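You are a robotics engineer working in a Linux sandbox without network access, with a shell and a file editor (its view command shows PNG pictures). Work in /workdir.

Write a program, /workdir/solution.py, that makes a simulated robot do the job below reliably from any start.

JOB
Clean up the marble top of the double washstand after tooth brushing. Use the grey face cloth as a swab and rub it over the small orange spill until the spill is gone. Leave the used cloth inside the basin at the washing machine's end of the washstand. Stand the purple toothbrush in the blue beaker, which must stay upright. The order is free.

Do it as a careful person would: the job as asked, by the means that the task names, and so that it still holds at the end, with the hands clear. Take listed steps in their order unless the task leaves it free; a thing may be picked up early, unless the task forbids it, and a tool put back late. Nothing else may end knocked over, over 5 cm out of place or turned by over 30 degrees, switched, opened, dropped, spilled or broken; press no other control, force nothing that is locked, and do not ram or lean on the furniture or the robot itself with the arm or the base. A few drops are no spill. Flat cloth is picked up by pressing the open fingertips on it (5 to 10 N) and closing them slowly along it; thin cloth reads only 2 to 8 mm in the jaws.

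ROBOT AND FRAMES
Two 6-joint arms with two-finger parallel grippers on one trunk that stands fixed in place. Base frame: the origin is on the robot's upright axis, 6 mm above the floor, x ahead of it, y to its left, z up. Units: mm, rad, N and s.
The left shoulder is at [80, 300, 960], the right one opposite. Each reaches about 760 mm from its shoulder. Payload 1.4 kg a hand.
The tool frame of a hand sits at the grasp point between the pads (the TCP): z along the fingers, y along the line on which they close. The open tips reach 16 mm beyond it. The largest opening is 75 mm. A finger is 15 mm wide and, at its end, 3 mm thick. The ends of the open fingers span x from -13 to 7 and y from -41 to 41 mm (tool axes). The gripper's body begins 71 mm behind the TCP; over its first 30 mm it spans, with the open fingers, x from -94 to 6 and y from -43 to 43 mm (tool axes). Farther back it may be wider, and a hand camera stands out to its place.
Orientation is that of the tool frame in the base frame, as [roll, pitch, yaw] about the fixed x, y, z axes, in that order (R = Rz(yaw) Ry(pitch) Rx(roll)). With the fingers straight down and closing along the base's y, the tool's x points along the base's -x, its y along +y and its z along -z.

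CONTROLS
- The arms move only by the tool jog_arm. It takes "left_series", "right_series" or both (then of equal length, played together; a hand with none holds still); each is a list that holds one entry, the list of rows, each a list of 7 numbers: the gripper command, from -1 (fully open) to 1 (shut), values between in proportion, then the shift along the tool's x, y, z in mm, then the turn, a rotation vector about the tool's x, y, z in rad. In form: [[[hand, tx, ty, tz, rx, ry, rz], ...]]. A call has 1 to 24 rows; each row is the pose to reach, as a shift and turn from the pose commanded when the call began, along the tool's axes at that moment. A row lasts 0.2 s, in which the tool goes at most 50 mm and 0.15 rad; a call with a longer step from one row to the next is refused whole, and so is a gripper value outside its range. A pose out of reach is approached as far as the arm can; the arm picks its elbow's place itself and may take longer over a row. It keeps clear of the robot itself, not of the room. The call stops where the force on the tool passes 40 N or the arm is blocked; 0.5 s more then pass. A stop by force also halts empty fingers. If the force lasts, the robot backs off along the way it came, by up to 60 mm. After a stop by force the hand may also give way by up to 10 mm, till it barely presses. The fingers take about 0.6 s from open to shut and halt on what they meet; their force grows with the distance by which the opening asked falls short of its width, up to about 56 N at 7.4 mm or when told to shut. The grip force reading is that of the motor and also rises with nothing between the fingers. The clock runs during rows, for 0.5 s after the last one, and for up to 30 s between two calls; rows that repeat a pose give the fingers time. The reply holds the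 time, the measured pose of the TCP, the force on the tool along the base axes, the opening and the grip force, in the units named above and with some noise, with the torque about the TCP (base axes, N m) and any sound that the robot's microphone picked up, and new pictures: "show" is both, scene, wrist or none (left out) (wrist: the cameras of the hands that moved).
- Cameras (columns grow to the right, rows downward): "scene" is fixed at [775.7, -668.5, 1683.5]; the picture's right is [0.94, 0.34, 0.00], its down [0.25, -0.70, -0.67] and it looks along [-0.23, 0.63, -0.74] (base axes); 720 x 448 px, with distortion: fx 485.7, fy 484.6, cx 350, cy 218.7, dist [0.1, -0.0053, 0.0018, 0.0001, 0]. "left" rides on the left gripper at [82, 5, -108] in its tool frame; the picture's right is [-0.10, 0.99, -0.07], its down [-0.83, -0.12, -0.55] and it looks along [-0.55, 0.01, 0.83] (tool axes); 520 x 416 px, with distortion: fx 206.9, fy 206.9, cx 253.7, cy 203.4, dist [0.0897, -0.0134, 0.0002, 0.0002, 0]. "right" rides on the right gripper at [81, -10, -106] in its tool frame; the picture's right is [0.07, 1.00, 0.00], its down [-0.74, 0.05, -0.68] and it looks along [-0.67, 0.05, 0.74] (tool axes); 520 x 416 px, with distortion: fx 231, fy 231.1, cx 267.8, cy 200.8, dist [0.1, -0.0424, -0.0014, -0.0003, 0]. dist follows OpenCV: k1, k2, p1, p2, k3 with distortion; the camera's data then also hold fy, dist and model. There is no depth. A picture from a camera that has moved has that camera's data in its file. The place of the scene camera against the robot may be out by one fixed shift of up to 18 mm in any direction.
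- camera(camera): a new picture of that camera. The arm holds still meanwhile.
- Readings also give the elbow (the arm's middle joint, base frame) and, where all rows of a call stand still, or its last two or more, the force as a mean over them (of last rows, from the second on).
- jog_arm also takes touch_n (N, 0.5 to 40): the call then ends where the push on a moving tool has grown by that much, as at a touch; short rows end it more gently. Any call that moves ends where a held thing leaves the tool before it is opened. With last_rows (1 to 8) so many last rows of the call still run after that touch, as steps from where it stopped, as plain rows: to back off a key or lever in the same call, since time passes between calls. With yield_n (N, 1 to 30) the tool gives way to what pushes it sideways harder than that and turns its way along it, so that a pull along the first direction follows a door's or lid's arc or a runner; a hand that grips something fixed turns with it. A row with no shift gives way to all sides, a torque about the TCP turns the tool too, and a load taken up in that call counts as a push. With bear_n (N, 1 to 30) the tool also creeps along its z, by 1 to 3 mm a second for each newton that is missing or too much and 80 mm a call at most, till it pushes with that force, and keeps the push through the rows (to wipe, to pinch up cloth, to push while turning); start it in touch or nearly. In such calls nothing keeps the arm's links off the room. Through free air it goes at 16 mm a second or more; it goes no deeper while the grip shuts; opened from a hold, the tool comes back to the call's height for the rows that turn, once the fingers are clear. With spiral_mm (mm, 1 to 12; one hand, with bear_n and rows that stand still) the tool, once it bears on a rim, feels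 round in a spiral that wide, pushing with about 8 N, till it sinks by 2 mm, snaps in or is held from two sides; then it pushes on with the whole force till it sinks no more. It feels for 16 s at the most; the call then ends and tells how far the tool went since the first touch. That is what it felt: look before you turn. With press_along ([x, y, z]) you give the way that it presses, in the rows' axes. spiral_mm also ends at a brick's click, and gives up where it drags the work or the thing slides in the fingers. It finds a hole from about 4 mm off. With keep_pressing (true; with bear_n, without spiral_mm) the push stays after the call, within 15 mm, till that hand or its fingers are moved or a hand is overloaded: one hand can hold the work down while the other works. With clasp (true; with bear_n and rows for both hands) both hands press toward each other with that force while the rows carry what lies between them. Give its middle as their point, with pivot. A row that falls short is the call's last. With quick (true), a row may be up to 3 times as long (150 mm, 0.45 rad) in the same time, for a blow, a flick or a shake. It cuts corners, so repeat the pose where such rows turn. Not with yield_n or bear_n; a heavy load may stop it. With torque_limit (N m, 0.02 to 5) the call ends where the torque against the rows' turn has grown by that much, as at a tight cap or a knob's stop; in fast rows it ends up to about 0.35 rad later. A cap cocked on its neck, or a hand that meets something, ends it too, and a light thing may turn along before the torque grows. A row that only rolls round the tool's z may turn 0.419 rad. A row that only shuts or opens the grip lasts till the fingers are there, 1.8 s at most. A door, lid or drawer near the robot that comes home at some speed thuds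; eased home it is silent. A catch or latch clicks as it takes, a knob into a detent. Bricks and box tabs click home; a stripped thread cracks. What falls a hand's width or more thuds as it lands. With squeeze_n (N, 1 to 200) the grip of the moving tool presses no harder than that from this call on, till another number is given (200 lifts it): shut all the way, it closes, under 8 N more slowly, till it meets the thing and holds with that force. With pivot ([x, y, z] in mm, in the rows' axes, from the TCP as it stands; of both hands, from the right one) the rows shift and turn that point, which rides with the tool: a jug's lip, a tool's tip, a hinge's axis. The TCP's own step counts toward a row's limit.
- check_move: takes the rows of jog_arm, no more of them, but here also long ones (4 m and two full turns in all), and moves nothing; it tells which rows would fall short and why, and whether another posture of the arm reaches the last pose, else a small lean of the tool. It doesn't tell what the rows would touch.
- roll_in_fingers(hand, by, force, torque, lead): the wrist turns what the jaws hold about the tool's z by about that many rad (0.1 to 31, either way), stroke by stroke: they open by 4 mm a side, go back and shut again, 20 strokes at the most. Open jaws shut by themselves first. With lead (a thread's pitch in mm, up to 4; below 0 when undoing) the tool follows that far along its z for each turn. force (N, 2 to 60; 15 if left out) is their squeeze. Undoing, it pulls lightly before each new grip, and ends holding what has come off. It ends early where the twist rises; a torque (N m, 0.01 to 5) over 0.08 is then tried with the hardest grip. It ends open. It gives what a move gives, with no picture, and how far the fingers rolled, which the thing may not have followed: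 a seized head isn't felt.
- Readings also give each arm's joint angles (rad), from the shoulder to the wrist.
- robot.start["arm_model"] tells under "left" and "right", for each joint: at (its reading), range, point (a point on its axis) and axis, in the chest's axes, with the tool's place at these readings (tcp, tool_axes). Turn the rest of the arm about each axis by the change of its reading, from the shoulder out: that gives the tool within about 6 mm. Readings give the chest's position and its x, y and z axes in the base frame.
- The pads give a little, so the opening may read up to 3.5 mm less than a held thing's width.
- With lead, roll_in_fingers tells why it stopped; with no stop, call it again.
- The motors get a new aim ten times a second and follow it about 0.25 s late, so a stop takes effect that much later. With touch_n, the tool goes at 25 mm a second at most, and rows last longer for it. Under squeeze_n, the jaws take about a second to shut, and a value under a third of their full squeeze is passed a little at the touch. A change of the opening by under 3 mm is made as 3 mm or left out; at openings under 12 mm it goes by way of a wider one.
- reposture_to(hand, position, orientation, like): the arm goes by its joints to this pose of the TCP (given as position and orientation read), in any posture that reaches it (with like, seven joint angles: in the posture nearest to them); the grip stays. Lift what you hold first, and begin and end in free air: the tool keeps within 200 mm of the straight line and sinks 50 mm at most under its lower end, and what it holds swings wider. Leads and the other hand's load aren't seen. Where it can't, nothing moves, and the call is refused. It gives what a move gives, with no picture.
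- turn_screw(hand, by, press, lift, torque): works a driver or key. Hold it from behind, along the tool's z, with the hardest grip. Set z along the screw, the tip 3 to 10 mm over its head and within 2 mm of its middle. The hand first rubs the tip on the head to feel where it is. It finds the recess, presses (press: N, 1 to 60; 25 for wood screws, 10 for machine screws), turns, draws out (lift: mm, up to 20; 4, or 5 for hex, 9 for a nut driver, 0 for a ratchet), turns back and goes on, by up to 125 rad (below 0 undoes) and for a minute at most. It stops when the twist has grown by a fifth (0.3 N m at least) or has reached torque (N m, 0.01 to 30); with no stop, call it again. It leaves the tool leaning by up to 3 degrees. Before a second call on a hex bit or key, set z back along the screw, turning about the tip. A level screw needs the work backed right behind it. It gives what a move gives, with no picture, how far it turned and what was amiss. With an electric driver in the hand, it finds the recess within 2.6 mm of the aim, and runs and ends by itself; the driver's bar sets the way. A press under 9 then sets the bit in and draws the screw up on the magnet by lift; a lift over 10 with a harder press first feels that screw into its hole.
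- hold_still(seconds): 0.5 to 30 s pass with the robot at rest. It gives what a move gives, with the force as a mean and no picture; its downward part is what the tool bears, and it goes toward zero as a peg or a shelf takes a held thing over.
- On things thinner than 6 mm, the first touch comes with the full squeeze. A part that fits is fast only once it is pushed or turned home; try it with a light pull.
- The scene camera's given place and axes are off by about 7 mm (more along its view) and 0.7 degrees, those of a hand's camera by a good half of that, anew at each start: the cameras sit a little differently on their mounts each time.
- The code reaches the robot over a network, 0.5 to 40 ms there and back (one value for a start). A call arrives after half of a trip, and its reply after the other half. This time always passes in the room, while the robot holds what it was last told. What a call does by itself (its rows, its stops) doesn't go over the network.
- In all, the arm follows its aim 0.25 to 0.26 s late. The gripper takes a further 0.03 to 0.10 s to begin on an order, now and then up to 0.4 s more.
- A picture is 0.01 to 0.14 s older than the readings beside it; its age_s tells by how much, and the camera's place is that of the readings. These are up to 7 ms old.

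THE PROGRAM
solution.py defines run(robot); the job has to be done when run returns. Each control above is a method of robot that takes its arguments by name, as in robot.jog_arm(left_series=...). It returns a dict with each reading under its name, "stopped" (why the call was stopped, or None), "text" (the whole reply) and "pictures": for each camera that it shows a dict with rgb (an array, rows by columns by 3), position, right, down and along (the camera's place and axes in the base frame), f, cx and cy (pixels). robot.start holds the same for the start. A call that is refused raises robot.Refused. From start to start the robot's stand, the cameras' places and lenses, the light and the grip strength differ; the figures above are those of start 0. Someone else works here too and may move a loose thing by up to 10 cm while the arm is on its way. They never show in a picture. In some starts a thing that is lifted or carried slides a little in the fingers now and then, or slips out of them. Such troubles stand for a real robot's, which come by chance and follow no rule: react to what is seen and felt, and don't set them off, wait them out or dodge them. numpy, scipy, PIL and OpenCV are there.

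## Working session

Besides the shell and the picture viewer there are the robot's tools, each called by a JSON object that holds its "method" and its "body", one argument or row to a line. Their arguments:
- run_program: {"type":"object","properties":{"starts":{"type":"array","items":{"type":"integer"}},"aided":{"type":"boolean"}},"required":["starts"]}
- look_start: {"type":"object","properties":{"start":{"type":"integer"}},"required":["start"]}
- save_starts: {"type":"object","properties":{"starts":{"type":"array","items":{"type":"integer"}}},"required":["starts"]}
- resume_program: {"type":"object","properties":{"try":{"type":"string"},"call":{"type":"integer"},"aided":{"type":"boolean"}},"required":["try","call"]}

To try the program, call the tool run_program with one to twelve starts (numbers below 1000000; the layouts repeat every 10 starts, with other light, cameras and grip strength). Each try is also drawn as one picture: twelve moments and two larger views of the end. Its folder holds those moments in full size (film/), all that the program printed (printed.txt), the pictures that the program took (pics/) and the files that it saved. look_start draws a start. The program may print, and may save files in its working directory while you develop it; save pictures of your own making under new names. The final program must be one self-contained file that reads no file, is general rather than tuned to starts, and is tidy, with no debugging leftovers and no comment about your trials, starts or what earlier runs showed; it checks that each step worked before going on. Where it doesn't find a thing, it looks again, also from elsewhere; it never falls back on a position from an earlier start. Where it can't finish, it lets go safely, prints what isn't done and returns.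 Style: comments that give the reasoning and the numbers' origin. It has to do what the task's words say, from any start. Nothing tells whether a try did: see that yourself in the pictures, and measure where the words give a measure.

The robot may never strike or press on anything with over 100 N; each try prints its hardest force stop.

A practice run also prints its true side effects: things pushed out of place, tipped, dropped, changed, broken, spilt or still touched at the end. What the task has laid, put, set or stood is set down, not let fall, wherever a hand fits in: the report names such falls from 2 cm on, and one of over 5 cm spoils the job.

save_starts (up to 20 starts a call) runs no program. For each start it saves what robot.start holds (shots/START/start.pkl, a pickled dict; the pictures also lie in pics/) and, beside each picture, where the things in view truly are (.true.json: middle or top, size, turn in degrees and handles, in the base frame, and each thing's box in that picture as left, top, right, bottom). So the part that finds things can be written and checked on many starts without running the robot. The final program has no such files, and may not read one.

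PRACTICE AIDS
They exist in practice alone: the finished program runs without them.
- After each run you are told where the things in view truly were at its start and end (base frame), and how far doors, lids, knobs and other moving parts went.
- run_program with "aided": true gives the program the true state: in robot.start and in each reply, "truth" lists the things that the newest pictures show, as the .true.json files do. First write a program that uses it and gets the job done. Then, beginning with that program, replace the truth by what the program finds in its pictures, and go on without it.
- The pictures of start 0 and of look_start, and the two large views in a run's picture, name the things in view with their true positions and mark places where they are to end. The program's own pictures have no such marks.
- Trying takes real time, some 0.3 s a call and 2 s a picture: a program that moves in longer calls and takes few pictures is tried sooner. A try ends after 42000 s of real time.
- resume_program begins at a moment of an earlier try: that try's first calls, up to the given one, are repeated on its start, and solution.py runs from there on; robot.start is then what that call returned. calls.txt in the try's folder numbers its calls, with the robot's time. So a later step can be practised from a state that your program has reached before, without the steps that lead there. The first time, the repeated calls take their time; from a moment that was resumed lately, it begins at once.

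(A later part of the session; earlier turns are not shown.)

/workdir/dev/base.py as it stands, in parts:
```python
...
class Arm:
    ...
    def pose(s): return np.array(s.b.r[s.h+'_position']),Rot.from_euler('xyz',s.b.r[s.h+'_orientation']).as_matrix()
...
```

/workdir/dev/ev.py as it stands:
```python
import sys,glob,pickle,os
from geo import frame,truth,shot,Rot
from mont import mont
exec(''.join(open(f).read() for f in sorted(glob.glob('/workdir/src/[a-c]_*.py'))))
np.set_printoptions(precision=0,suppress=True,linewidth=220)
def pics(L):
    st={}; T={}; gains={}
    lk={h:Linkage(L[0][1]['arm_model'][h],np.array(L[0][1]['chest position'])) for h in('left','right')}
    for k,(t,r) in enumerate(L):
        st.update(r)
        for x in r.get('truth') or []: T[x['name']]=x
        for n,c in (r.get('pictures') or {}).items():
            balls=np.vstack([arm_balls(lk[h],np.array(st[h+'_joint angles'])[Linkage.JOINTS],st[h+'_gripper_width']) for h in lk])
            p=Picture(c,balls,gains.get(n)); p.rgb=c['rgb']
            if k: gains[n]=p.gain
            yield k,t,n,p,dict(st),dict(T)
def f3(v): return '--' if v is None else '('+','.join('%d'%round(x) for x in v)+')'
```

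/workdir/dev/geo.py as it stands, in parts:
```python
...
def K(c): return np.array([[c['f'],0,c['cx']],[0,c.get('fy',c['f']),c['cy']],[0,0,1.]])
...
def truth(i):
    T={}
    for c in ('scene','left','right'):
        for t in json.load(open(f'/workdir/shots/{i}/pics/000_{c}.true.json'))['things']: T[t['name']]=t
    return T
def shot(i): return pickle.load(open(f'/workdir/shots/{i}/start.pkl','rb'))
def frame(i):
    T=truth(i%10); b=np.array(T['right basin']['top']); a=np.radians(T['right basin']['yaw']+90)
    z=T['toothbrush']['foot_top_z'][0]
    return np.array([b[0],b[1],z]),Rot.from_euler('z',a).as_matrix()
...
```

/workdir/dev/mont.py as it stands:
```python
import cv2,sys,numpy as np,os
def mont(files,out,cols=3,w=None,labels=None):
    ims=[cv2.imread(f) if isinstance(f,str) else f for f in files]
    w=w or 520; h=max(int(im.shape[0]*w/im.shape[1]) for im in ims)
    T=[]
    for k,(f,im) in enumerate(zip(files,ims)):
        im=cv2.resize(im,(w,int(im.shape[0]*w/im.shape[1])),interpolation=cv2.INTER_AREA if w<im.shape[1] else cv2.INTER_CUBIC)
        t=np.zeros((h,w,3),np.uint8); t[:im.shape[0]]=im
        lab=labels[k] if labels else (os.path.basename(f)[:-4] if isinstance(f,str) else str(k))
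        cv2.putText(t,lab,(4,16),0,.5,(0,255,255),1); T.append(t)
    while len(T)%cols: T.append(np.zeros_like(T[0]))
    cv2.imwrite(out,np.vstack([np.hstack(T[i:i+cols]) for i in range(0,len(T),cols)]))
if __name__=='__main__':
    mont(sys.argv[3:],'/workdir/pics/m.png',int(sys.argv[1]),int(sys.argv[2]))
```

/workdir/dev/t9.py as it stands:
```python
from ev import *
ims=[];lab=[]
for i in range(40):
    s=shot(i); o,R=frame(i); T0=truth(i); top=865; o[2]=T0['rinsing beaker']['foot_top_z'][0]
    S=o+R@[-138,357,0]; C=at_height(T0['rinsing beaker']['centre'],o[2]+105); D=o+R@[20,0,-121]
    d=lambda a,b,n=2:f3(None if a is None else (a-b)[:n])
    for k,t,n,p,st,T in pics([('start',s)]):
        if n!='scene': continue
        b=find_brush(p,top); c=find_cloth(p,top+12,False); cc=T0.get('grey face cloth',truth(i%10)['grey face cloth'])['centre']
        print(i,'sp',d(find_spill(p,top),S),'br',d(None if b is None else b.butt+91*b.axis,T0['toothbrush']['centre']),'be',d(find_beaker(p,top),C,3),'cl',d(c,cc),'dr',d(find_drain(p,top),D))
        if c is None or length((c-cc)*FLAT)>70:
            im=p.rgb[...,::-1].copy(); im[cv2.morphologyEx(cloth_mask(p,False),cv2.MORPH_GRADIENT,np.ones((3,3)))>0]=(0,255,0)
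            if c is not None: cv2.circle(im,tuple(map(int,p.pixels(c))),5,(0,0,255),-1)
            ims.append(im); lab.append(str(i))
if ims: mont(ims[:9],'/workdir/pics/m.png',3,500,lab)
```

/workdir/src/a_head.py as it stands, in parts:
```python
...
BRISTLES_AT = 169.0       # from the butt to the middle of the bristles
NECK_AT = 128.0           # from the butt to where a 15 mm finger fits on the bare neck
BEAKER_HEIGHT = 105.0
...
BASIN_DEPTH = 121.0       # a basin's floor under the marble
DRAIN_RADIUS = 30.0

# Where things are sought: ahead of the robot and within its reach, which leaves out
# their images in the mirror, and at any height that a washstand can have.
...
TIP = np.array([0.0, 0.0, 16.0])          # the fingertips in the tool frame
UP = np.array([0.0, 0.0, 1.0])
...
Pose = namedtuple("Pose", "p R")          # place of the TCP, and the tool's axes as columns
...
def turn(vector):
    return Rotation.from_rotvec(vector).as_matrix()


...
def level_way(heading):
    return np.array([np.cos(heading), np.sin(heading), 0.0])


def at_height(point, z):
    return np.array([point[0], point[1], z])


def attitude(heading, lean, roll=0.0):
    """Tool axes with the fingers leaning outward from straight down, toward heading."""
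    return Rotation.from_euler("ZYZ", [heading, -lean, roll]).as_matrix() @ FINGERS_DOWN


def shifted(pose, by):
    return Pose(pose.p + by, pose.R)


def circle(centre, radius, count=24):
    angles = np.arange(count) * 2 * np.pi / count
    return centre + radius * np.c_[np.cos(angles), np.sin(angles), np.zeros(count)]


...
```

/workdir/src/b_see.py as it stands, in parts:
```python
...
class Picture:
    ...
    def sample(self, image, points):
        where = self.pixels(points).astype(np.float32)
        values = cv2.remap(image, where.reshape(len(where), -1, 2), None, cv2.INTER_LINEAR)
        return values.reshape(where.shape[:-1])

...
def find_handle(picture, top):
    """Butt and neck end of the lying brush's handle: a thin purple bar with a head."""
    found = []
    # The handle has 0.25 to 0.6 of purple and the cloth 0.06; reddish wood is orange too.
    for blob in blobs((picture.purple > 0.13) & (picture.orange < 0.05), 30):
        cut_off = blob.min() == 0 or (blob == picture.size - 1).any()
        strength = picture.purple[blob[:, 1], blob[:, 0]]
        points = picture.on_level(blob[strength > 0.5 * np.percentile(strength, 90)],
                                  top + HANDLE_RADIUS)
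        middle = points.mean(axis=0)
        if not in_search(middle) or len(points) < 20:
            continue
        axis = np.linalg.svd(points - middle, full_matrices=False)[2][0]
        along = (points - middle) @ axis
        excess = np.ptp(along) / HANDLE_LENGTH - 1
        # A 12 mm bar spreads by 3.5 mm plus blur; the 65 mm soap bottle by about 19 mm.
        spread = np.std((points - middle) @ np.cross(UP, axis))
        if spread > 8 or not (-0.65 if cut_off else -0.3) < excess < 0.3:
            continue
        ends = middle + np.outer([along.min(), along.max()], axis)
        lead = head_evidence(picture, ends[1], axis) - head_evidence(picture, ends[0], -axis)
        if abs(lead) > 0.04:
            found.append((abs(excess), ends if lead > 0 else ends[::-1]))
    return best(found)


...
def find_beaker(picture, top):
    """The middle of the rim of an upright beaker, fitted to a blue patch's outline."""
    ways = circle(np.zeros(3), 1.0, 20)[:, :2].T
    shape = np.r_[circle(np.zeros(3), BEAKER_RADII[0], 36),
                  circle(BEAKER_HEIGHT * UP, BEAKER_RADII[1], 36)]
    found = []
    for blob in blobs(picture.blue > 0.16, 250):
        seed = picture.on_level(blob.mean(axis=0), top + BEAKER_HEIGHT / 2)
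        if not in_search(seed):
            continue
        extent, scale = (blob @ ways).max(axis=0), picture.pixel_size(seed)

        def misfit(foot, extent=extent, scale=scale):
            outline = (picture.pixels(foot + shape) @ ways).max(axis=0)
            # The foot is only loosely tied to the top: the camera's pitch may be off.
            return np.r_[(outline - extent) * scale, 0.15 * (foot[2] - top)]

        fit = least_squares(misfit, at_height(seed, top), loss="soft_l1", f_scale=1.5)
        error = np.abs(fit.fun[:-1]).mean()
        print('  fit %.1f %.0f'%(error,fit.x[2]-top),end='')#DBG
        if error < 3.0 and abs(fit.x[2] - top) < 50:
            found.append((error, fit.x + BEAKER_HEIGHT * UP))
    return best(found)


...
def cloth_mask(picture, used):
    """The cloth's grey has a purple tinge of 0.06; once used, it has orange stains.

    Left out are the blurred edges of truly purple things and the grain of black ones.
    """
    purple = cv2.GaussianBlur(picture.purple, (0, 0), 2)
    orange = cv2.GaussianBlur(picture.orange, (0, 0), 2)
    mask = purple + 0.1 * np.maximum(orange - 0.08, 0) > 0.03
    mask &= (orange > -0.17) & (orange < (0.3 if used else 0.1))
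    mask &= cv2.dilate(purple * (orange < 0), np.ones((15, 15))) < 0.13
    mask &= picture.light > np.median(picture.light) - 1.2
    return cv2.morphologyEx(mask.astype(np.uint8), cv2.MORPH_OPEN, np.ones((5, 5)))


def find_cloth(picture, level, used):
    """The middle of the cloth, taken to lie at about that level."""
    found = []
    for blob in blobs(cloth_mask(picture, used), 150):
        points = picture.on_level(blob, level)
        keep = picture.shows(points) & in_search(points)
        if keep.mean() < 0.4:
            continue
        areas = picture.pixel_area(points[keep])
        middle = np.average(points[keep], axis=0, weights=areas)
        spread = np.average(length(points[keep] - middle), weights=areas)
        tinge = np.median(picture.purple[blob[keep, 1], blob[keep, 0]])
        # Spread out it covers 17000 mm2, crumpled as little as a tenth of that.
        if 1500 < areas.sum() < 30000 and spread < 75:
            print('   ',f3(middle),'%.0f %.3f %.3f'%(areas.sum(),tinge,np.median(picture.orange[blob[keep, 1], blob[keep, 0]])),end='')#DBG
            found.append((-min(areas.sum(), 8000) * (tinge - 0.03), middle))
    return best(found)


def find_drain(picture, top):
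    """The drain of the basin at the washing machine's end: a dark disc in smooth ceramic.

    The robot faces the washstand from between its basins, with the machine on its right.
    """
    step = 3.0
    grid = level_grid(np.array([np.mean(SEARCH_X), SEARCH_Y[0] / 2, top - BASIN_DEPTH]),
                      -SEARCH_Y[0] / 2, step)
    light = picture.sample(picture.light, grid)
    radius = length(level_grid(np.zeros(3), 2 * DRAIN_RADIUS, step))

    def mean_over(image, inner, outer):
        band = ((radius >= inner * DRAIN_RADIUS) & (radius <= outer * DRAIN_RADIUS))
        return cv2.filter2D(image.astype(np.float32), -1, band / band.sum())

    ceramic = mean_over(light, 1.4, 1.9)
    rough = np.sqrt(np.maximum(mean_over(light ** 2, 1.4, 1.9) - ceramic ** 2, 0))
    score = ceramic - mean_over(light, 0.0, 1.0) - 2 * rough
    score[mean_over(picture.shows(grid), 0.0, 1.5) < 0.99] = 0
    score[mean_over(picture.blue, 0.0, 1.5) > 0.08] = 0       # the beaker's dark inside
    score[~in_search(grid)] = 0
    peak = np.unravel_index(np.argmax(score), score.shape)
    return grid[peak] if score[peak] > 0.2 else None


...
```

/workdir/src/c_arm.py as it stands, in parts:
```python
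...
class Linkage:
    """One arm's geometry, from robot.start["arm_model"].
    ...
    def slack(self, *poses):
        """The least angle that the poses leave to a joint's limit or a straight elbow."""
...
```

```bash
cd /workdir && python3 - <<'EOF'
s=open('src/b_see.py').read()
s=s.replace("    score[mean_over(picture.blue, 0.0, 1.5) > 0.08] = 0       # the beaker's dark inside\n","    # The beaker's inside is a dark disc too, but a blue one.\n    score[mean_over(picture.sample(picture.blue, grid), 0.0, 1.5) > 0.1] = 0\n")
open('src/b_see.py','w').write(s)
EOF
cd dev; python3 t9.py | sed -E 's/ sp .* br / br /; s/ be .* cl / cl /; s/ +/ /g; s/,877\)/)/g'
```

```text
 (468,-321) 8962 0.056 -0.054 fit 0.5 110 br (-7,15) cl (27,-6) dr (2,9)
 (377,-246) 11742 0.039 0.005 (802,359) 5893 0.111 -0.080 fit 0.6 81 br (-4,1) cl (425,601) dr (-5,2)
 (442,-360) 12242 0.045 -0.037 fit 0.6 -22 br (1,9) cl (13,5) dr (-4,9)
 (370,-443) 15918 0.050 -0.042 fit 0.6 243 br (-36,60) cl (-18,34) dr (-19,28)
 (386,-237) 11647 0.043 -0.002 fit 0.5 334 br -- cl (8,10) dr (0,13)
 (464,-262) 11073 0.051 -0.030 fit 0.6 95 br (-14,26) cl (13,13) dr (-1,9)
 (383,-625) 5936 0.046 -0.033 fit 0.9 15 fit 7.2 -6586 br (0,-8) cl (-3,-38) dr (3,-14)
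 (440,-240) 12698 0.042 -0.015 fit 0.7 117 br (-16,-5) cl (-10,-18) dr (-17,-6)
 (450,-260) 10384 0.041 0.013 fit 0.6 118 br (-11,20) cl (-2,6) dr (-13,6)
 (430,-228) 8562 0.054 -0.028 fit 0.6 79 br (0,7) cl (-4,8) dr (-4,6)
 (461,-337) 7769 0.051 -0.042 fit 0.6 710 br (-6,-8) cl (20,-22) dr (-4,-9)
 (379,-238) 10666 0.038 -0.005 fit 0.5 1011 br (-4,2) cl (2,4) dr (-8,8)
 (433,-378) 13045 0.048 -0.048 fit 0.8 212 br (-17,-4) cl (4,-13) dr (-7,-9)
 (878,35) 3823 0.112 -0.135 (387,-480) 15651 0.044 -0.033 fit 0.6 2113 br (-17,1) cl (490,512) dr (-4,-2)
 (381,-290) 12339 0.040 0.005 fit 0.8 2614 br -- cl (3,-43) dr (0,-41)
 (463,-277) 7583 0.053 0.029 fit 0.6 815 br (-26,7) cl (12,-2) dr (-19,0)
 (362,-620) 7122 0.050 -0.033 fit 0.9 2516 br (-13,-9) cl (-24,-33) dr (-12,-11)
 (465,-217) 13344 0.044 -0.016 fit 0.6 917 br (3,10) cl (15,5) dr (7,18)
 (477,-265) 11143 0.054 -0.026 fit 0.6 318 br -- cl (25,1) dr (5,-3)
 (448,-253) 8752 0.047 -0.018 fit 0.4 3019 br (0,-12) cl (14,-17) dr (11,-9)
 (460,-355) 6529 0.047 -0.036 fit 0.6 1520 br (-10,-13) cl (19,-40) dr (-7,-9)
 (368,-298) 13232 0.044 -0.004 fit 0.5 2321 br (-13,-35) cl (-9,-56) dr (-14,-52)
 (434,-389) 11739 0.047 -0.040 fit 1.1 222 br (-11,-16) cl (5,-24) dr (-10,-15)
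 (412,-472) 19609 0.052 -0.071 fit 0.8 5123 br (25,19) cl (24,5) dr (29,4)
 (403,-257) 12432 0.047 -0.008 fit 0.9 26 fit 5.7 -57424 br -- cl (25,-10) dr (18,-5)
 (872,223) 1974 0.063 -0.110 (470,-267) 10443 0.047 -0.045 fit 0.7 1025 br (-3,10) cl (19,8) dr (-1,0)
 (372,-582) 7621 0.048 -0.036 fit 1.1 4426 br (-11,27) cl (-14,5) dr (0,7)
 (462,-215) 11866 0.041 -0.032 fit 18.1 -39 fit 0.6 1227 br (-2,9) cl (12,7) dr (4,18)
 (472,-265) 10062 0.039 -0.001 fit 0.9 1528 br -- cl (20,1) dr (14,-3)
 (472,-236) 2084 0.049 -0.037 fit 0.8 2529 br (23,32) cl (38,0) dr (17,15)
 (464,-326) 9137 0.046 -0.050 fit 0.5 730 br (1,4) cl (23,-11) dr (2,-3)
 (400,-239) 11185 0.053 -0.007 fit 0.7 1631 br (7,-11) cl (23,3) dr (4,-10)
 (438,-379) 11835 0.051 -0.052 fit 0.7 1832 br (-4,8) cl (9,-14) dr (-1,0)
 (379,-468) 16788 0.053 -0.043 fit 0.6 3333 br (-12,15) cl (-9,9) dr (-16,4)
 (403,-258) 12502 0.053 -0.005 fit 0.6 12 fit 5.9 -59834 br -- cl (25,-11) dr (18,-8)
 (487,-256) 8424 0.041 -0.005 fit 0.7 735 br -- cl (36,19) dr (14,15)
 (408,-572) 8200 0.052 -0.048 fit 1.1 3536 br -- cl (22,15) dr (30,16)
 (467,-206) 9761 0.037 -0.009 fit 0.3 -537 br (9,9) cl (17,16) dr (10,24)
 (439,-231) 10834 0.044 0.003 fit 0.5 938 br -- cl (-13,35) dr (-16,21)
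 (446,-244) 7838 0.042 0.001 fit 0.5 139 br (6,-7) cl (12,-8) dr (5,-9)
```

```bash
cd /workdir && sed -i '/#DBG/d' src/b_see.py && python3 - <<'EOF'
s=open('src/b_see.py').read()
s=s.replace("abs(fit.x[2] - top) < 50:","abs(fit.x[2] - top) < 90:")
s=s.replace('''        # Spread out it covers 17000 mm2, crumpled as little as a tenth of that.
        if 1500 < areas.sum() < 30000 and spread < 75:
            found.append((-min(areas.sum(), 8000) * (tinge - 0.03), middle))''','''        # Spread out it covers 17000 mm2, crumpled as little as a tenth of that.  The
        # lilac soap bottle has twice its tinge.
        if 1500 < areas.sum() < 30000 and spread < 75 and tinge < 0.09:
            found.append((-areas.sum() * (tinge - CLOTH_TINGE), middle))''')
s=s.replace("np.maximum(orange - 0.08, 0) > 0.03","np.maximum(orange - 0.08, 0) > CLOTH_TINGE").replace("The cloth's grey has a purple tinge of 0.06; once","The cloth's grey has a purple tinge; once").replace("and the cloth 0.06","and the cloth 0.05")
open('src/b_see.py','w').write(s)
s=open('src/a_head.py').read()
s=s.replace("DRAIN_RADIUS = 30.0\n","DRAIN_RADIUS = 30.0\nCLOTH_TINGE = 0.028       # about half of the purple that the cloth's grey has (see Picture)\n")
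s=s.replace("NECK_AT = 128.0 ","NECK_AT = 130.0 ")
s=s.replace('''def circle(''','''def tip_at(point, axes):
    return Pose(point - axes @ TIP, axes)


def tip_of(pose):
    return pose.p + pose.R @ TIP


def circle(''')
s=s.replace('''def at_height(''','''def heading_of(way):
    return np.arctan2(way[1], way[0])


def at_height(''')
open('src/a_head.py','w').write(s)
EOF
cd dev && cat > t8.py <<'EOF'
from ev import *
def dip_ok(k,tilt,C):
    h=heading_of(C-k.turret); butt=TIP+NECK_AT*np.array([np.cos(tilt),0,np.sin(tilt)])-[0,0,3]; worst=0
    for out,up in ((-150,55),(0,55),(0,25),(10,-108)):
        for sl in np.arange(.25,.9,.05):
            R=attitude(h,np.pi/2-tilt+sl)
            if k.slack(Pose(C+out*level_way(h)+up*UP-R@butt,R))>.05: break
        else: return None
    return sl
for i in range(10):
    s=shot(i); o,R=frame(i); T=truth(i); K={h:Linkage(s['arm_model'][h],np.array(s['chest position'])) for h in('left','right')}
    C=at_height(T['rinsing beaker']['centre'],o[2]+105); yaw=np.radians(T['toothbrush']['yaw']); line=''
    for dx,dy in ((0,0),(0,-50),(0,-100),(0,50),(0,100),(50,-50),(70,-70),(90,-20)):
        N=at_height(T['toothbrush']['centre']+39*level_way(yaw)+R@[dx,dy,0],o[2]); opts=[]
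        for h,k in K.items():
            for tilt in np.arange(.45,-.2,-.1):
                sl=dip_ok(k,tilt,C)
                if sl is None: continue
                for skew in np.arange(-.4,.41,.1):
                  for sway in (0,.1,.2,.3):
                    A=attitude(yaw+skew,-tilt); ax=level_way(yaw+skew); sg=np.sign(np.cross(ax,-UP)@(N-k.turret))
                    P=tip_at(N+3*UP,turn(ax*sway*sg)@A)
                    if k.slack(P,shifted(P,35*UP))>.05: opts.append((abs(tilt-.35)+2*abs(skew)+sl+2*sway,h[0],tilt,skew,sway,sl)); break
        line+=' | '+('none' if not opts else '%s %.2f %.1f %.1f %.2f'%min(opts)[1:]).replace('0.','.')
    print(i,line)
    print('   beaker moved:',[ ''.join(h[0]+str(None if dip_ok(k,t,C+R@d) is None else round(dip_ok(k,t,C+R@d),2)) for h,k in K.items()) for t in (.35,.05) for d in ([70,0,0],[-100,0,0],[0,-80,0])])
EOF
python3 t8.py
```

```text
0  | l .35 -.0 .0 .25 | l .15 -.0 .0 .25 | r .35 .2 .0 .25 | l .35 -.0 .0 .25 | l .35 -.0 .0 .25 | l -.05 -.0 .0 .25 | l -.15 -.0 .0 .25 | l .05 -.0 .1 .25
   beaker moved: ['l0.25r0.55', 'l0.25r0.25', 'l0.25r0.25', 'l0.25rNone', 'l0.25r0.25', 'l0.25r0.25']
1  | l .35 -.0 .0 .25 | l .35 -.0 .0 .25 | l .15 -.0 .0 .25 | l .35 -.0 .0 .25 | l .35 -.0 .0 .25 | l .25 -.0 .0 .25 | l .15 -.0 .0 .25 | l .35 -.0 .1 .25
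   beaker moved: ['l0.25r0.4', 'l0.25r0.25', 'l0.25r0.25', 'l0.25r0.4', 'l0.25r0.25', 'l0.25r0.25']
2  | r .35 .2 .0 .25 | r .35 .1 .0 .25 | r .35 -.0 .0 .25 | l .15 -.0 .0 .25 | l .25 -.0 .0 .25 | r .35 -.0 .0 .25 | r .35 -.0 .0 .25 | r .45 -.0 .1 .25
   beaker moved: ['l0.45r0.35', 'l0.25r0.25', 'l0.3r0.25', 'lNoner0.3', 'l0.25r0.25', 'l0.25r0.25']
3  | r .35 -.0 .0 .25 | r .35 -.0 .0 .25 | r .35 -.0 .0 .25 | r .35 .1 .0 .25 | l .05 -.0 .0 .25 | r .35 -.0 .0 .25 | r .35 -.0 .0 .25 | r .35 -.0 .0 .25
   beaker moved: ['l0.6r0.25', 'l0.25r0.25', 'l0.45r0.25', 'lNoner0.25', 'l0.25r0.25', 'l0.45r0.25']
4  | l .35 -.0 .0 .25 | l .35 -.0 .0 .25 | l .25 -.0 .0 .25 | l .35 -.0 .0 .25 | l .35 -.0 .0 .25 | l .35 -.0 .0 .25 | l .25 -.0 .0 .25 | l .35 -.0 .0 .25
   beaker moved: ['l0.25r0.45', 'l0.25r0.25', 'l0.25r0.25', 'l0.25r0.5', 'l0.25r0.25', 'l0.25r0.25']
5  | l .35 -.0 .0 .25 | l .35 -.0 .1 .25 | l -.05 -.0 .0 .25 | l .35 -.0 .0 .25 | l .35 -.0 .0 .25 | l .35 -.0 .2 .25 | l .35 -.0 .3 .25 | l .05 -.0 .1 .25
   beaker moved: ['l0.4rNone', 'l0.25r0.25', 'l0.25r0.25', 'l0.35rNone', 'l0.25r0.25', 'l0.25r0.25']
6  | r .35 -.0 .0 .25 | r .35 -.0 .0 .25 | r .35 -.0 .0 .25 | r .35 -.0 .0 .25 | r .35 .1 .0 .25 | r .35 -.0 .0 .25 | r .35 -.0 .0 .25 | r .35 -.0 .0 .25
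   beaker moved: ['lNoner0.25', 'l0.25r0.25', 'lNoner0.25', 'lNoner0.25', 'l0.25r0.25', 'lNoner0.25']
7  | l .25 -.0 .1 .25 | l -.05 -.0 .0 .25 | l .05 -.0 .1 .25 | l .35 -.0 .1 .25 | l .35 -.1 .0 .25 | l -.05 -.0 .2 .25 | l -.05 -.0 .3 .25 | l -.05 -.0 .3 .25
   beaker moved: ['l0.45rNone', 'l0.25r0.25', 'l0.25r0.3', 'lNonerNone', 'l0.25r0.25', 'l0.25r0.25']
8  | l .35 -.0 .0 .25 | l .35 -.0 .0 .25 | l .15 -.0 .0 .25 | l .35 -.0 .0 .25 | l .35 -.0 .0 .25 | l .35 -.0 .1 .25 | l .05 -.0 .0 .25 | l .15 -.0 .0 .25
   beaker moved: ['l0.25rNone', 'l0.25r0.25', 'l0.25r0.25', 'l0.25rNone', 'l0.25r0.25', 'l0.25r0.25']
9  | l .35 -.0 .0 .25 | l .35 -.0 .1 .25 | l .05 -.0 .0 .25 | l .35 -.0 .0 .25 | l .35 -.0 .0 .25 | l .35 -.0 .2 .25 | l .05 -.0 .1 .25 | l .35 -.0 .2 .25
   beaker moved: ['l0.35rNone', 'l0.25r0.25', 'l0.25r0.25', 'l0.3rNone', 'l0.25r0.25', 'l0.25r0.25']
```

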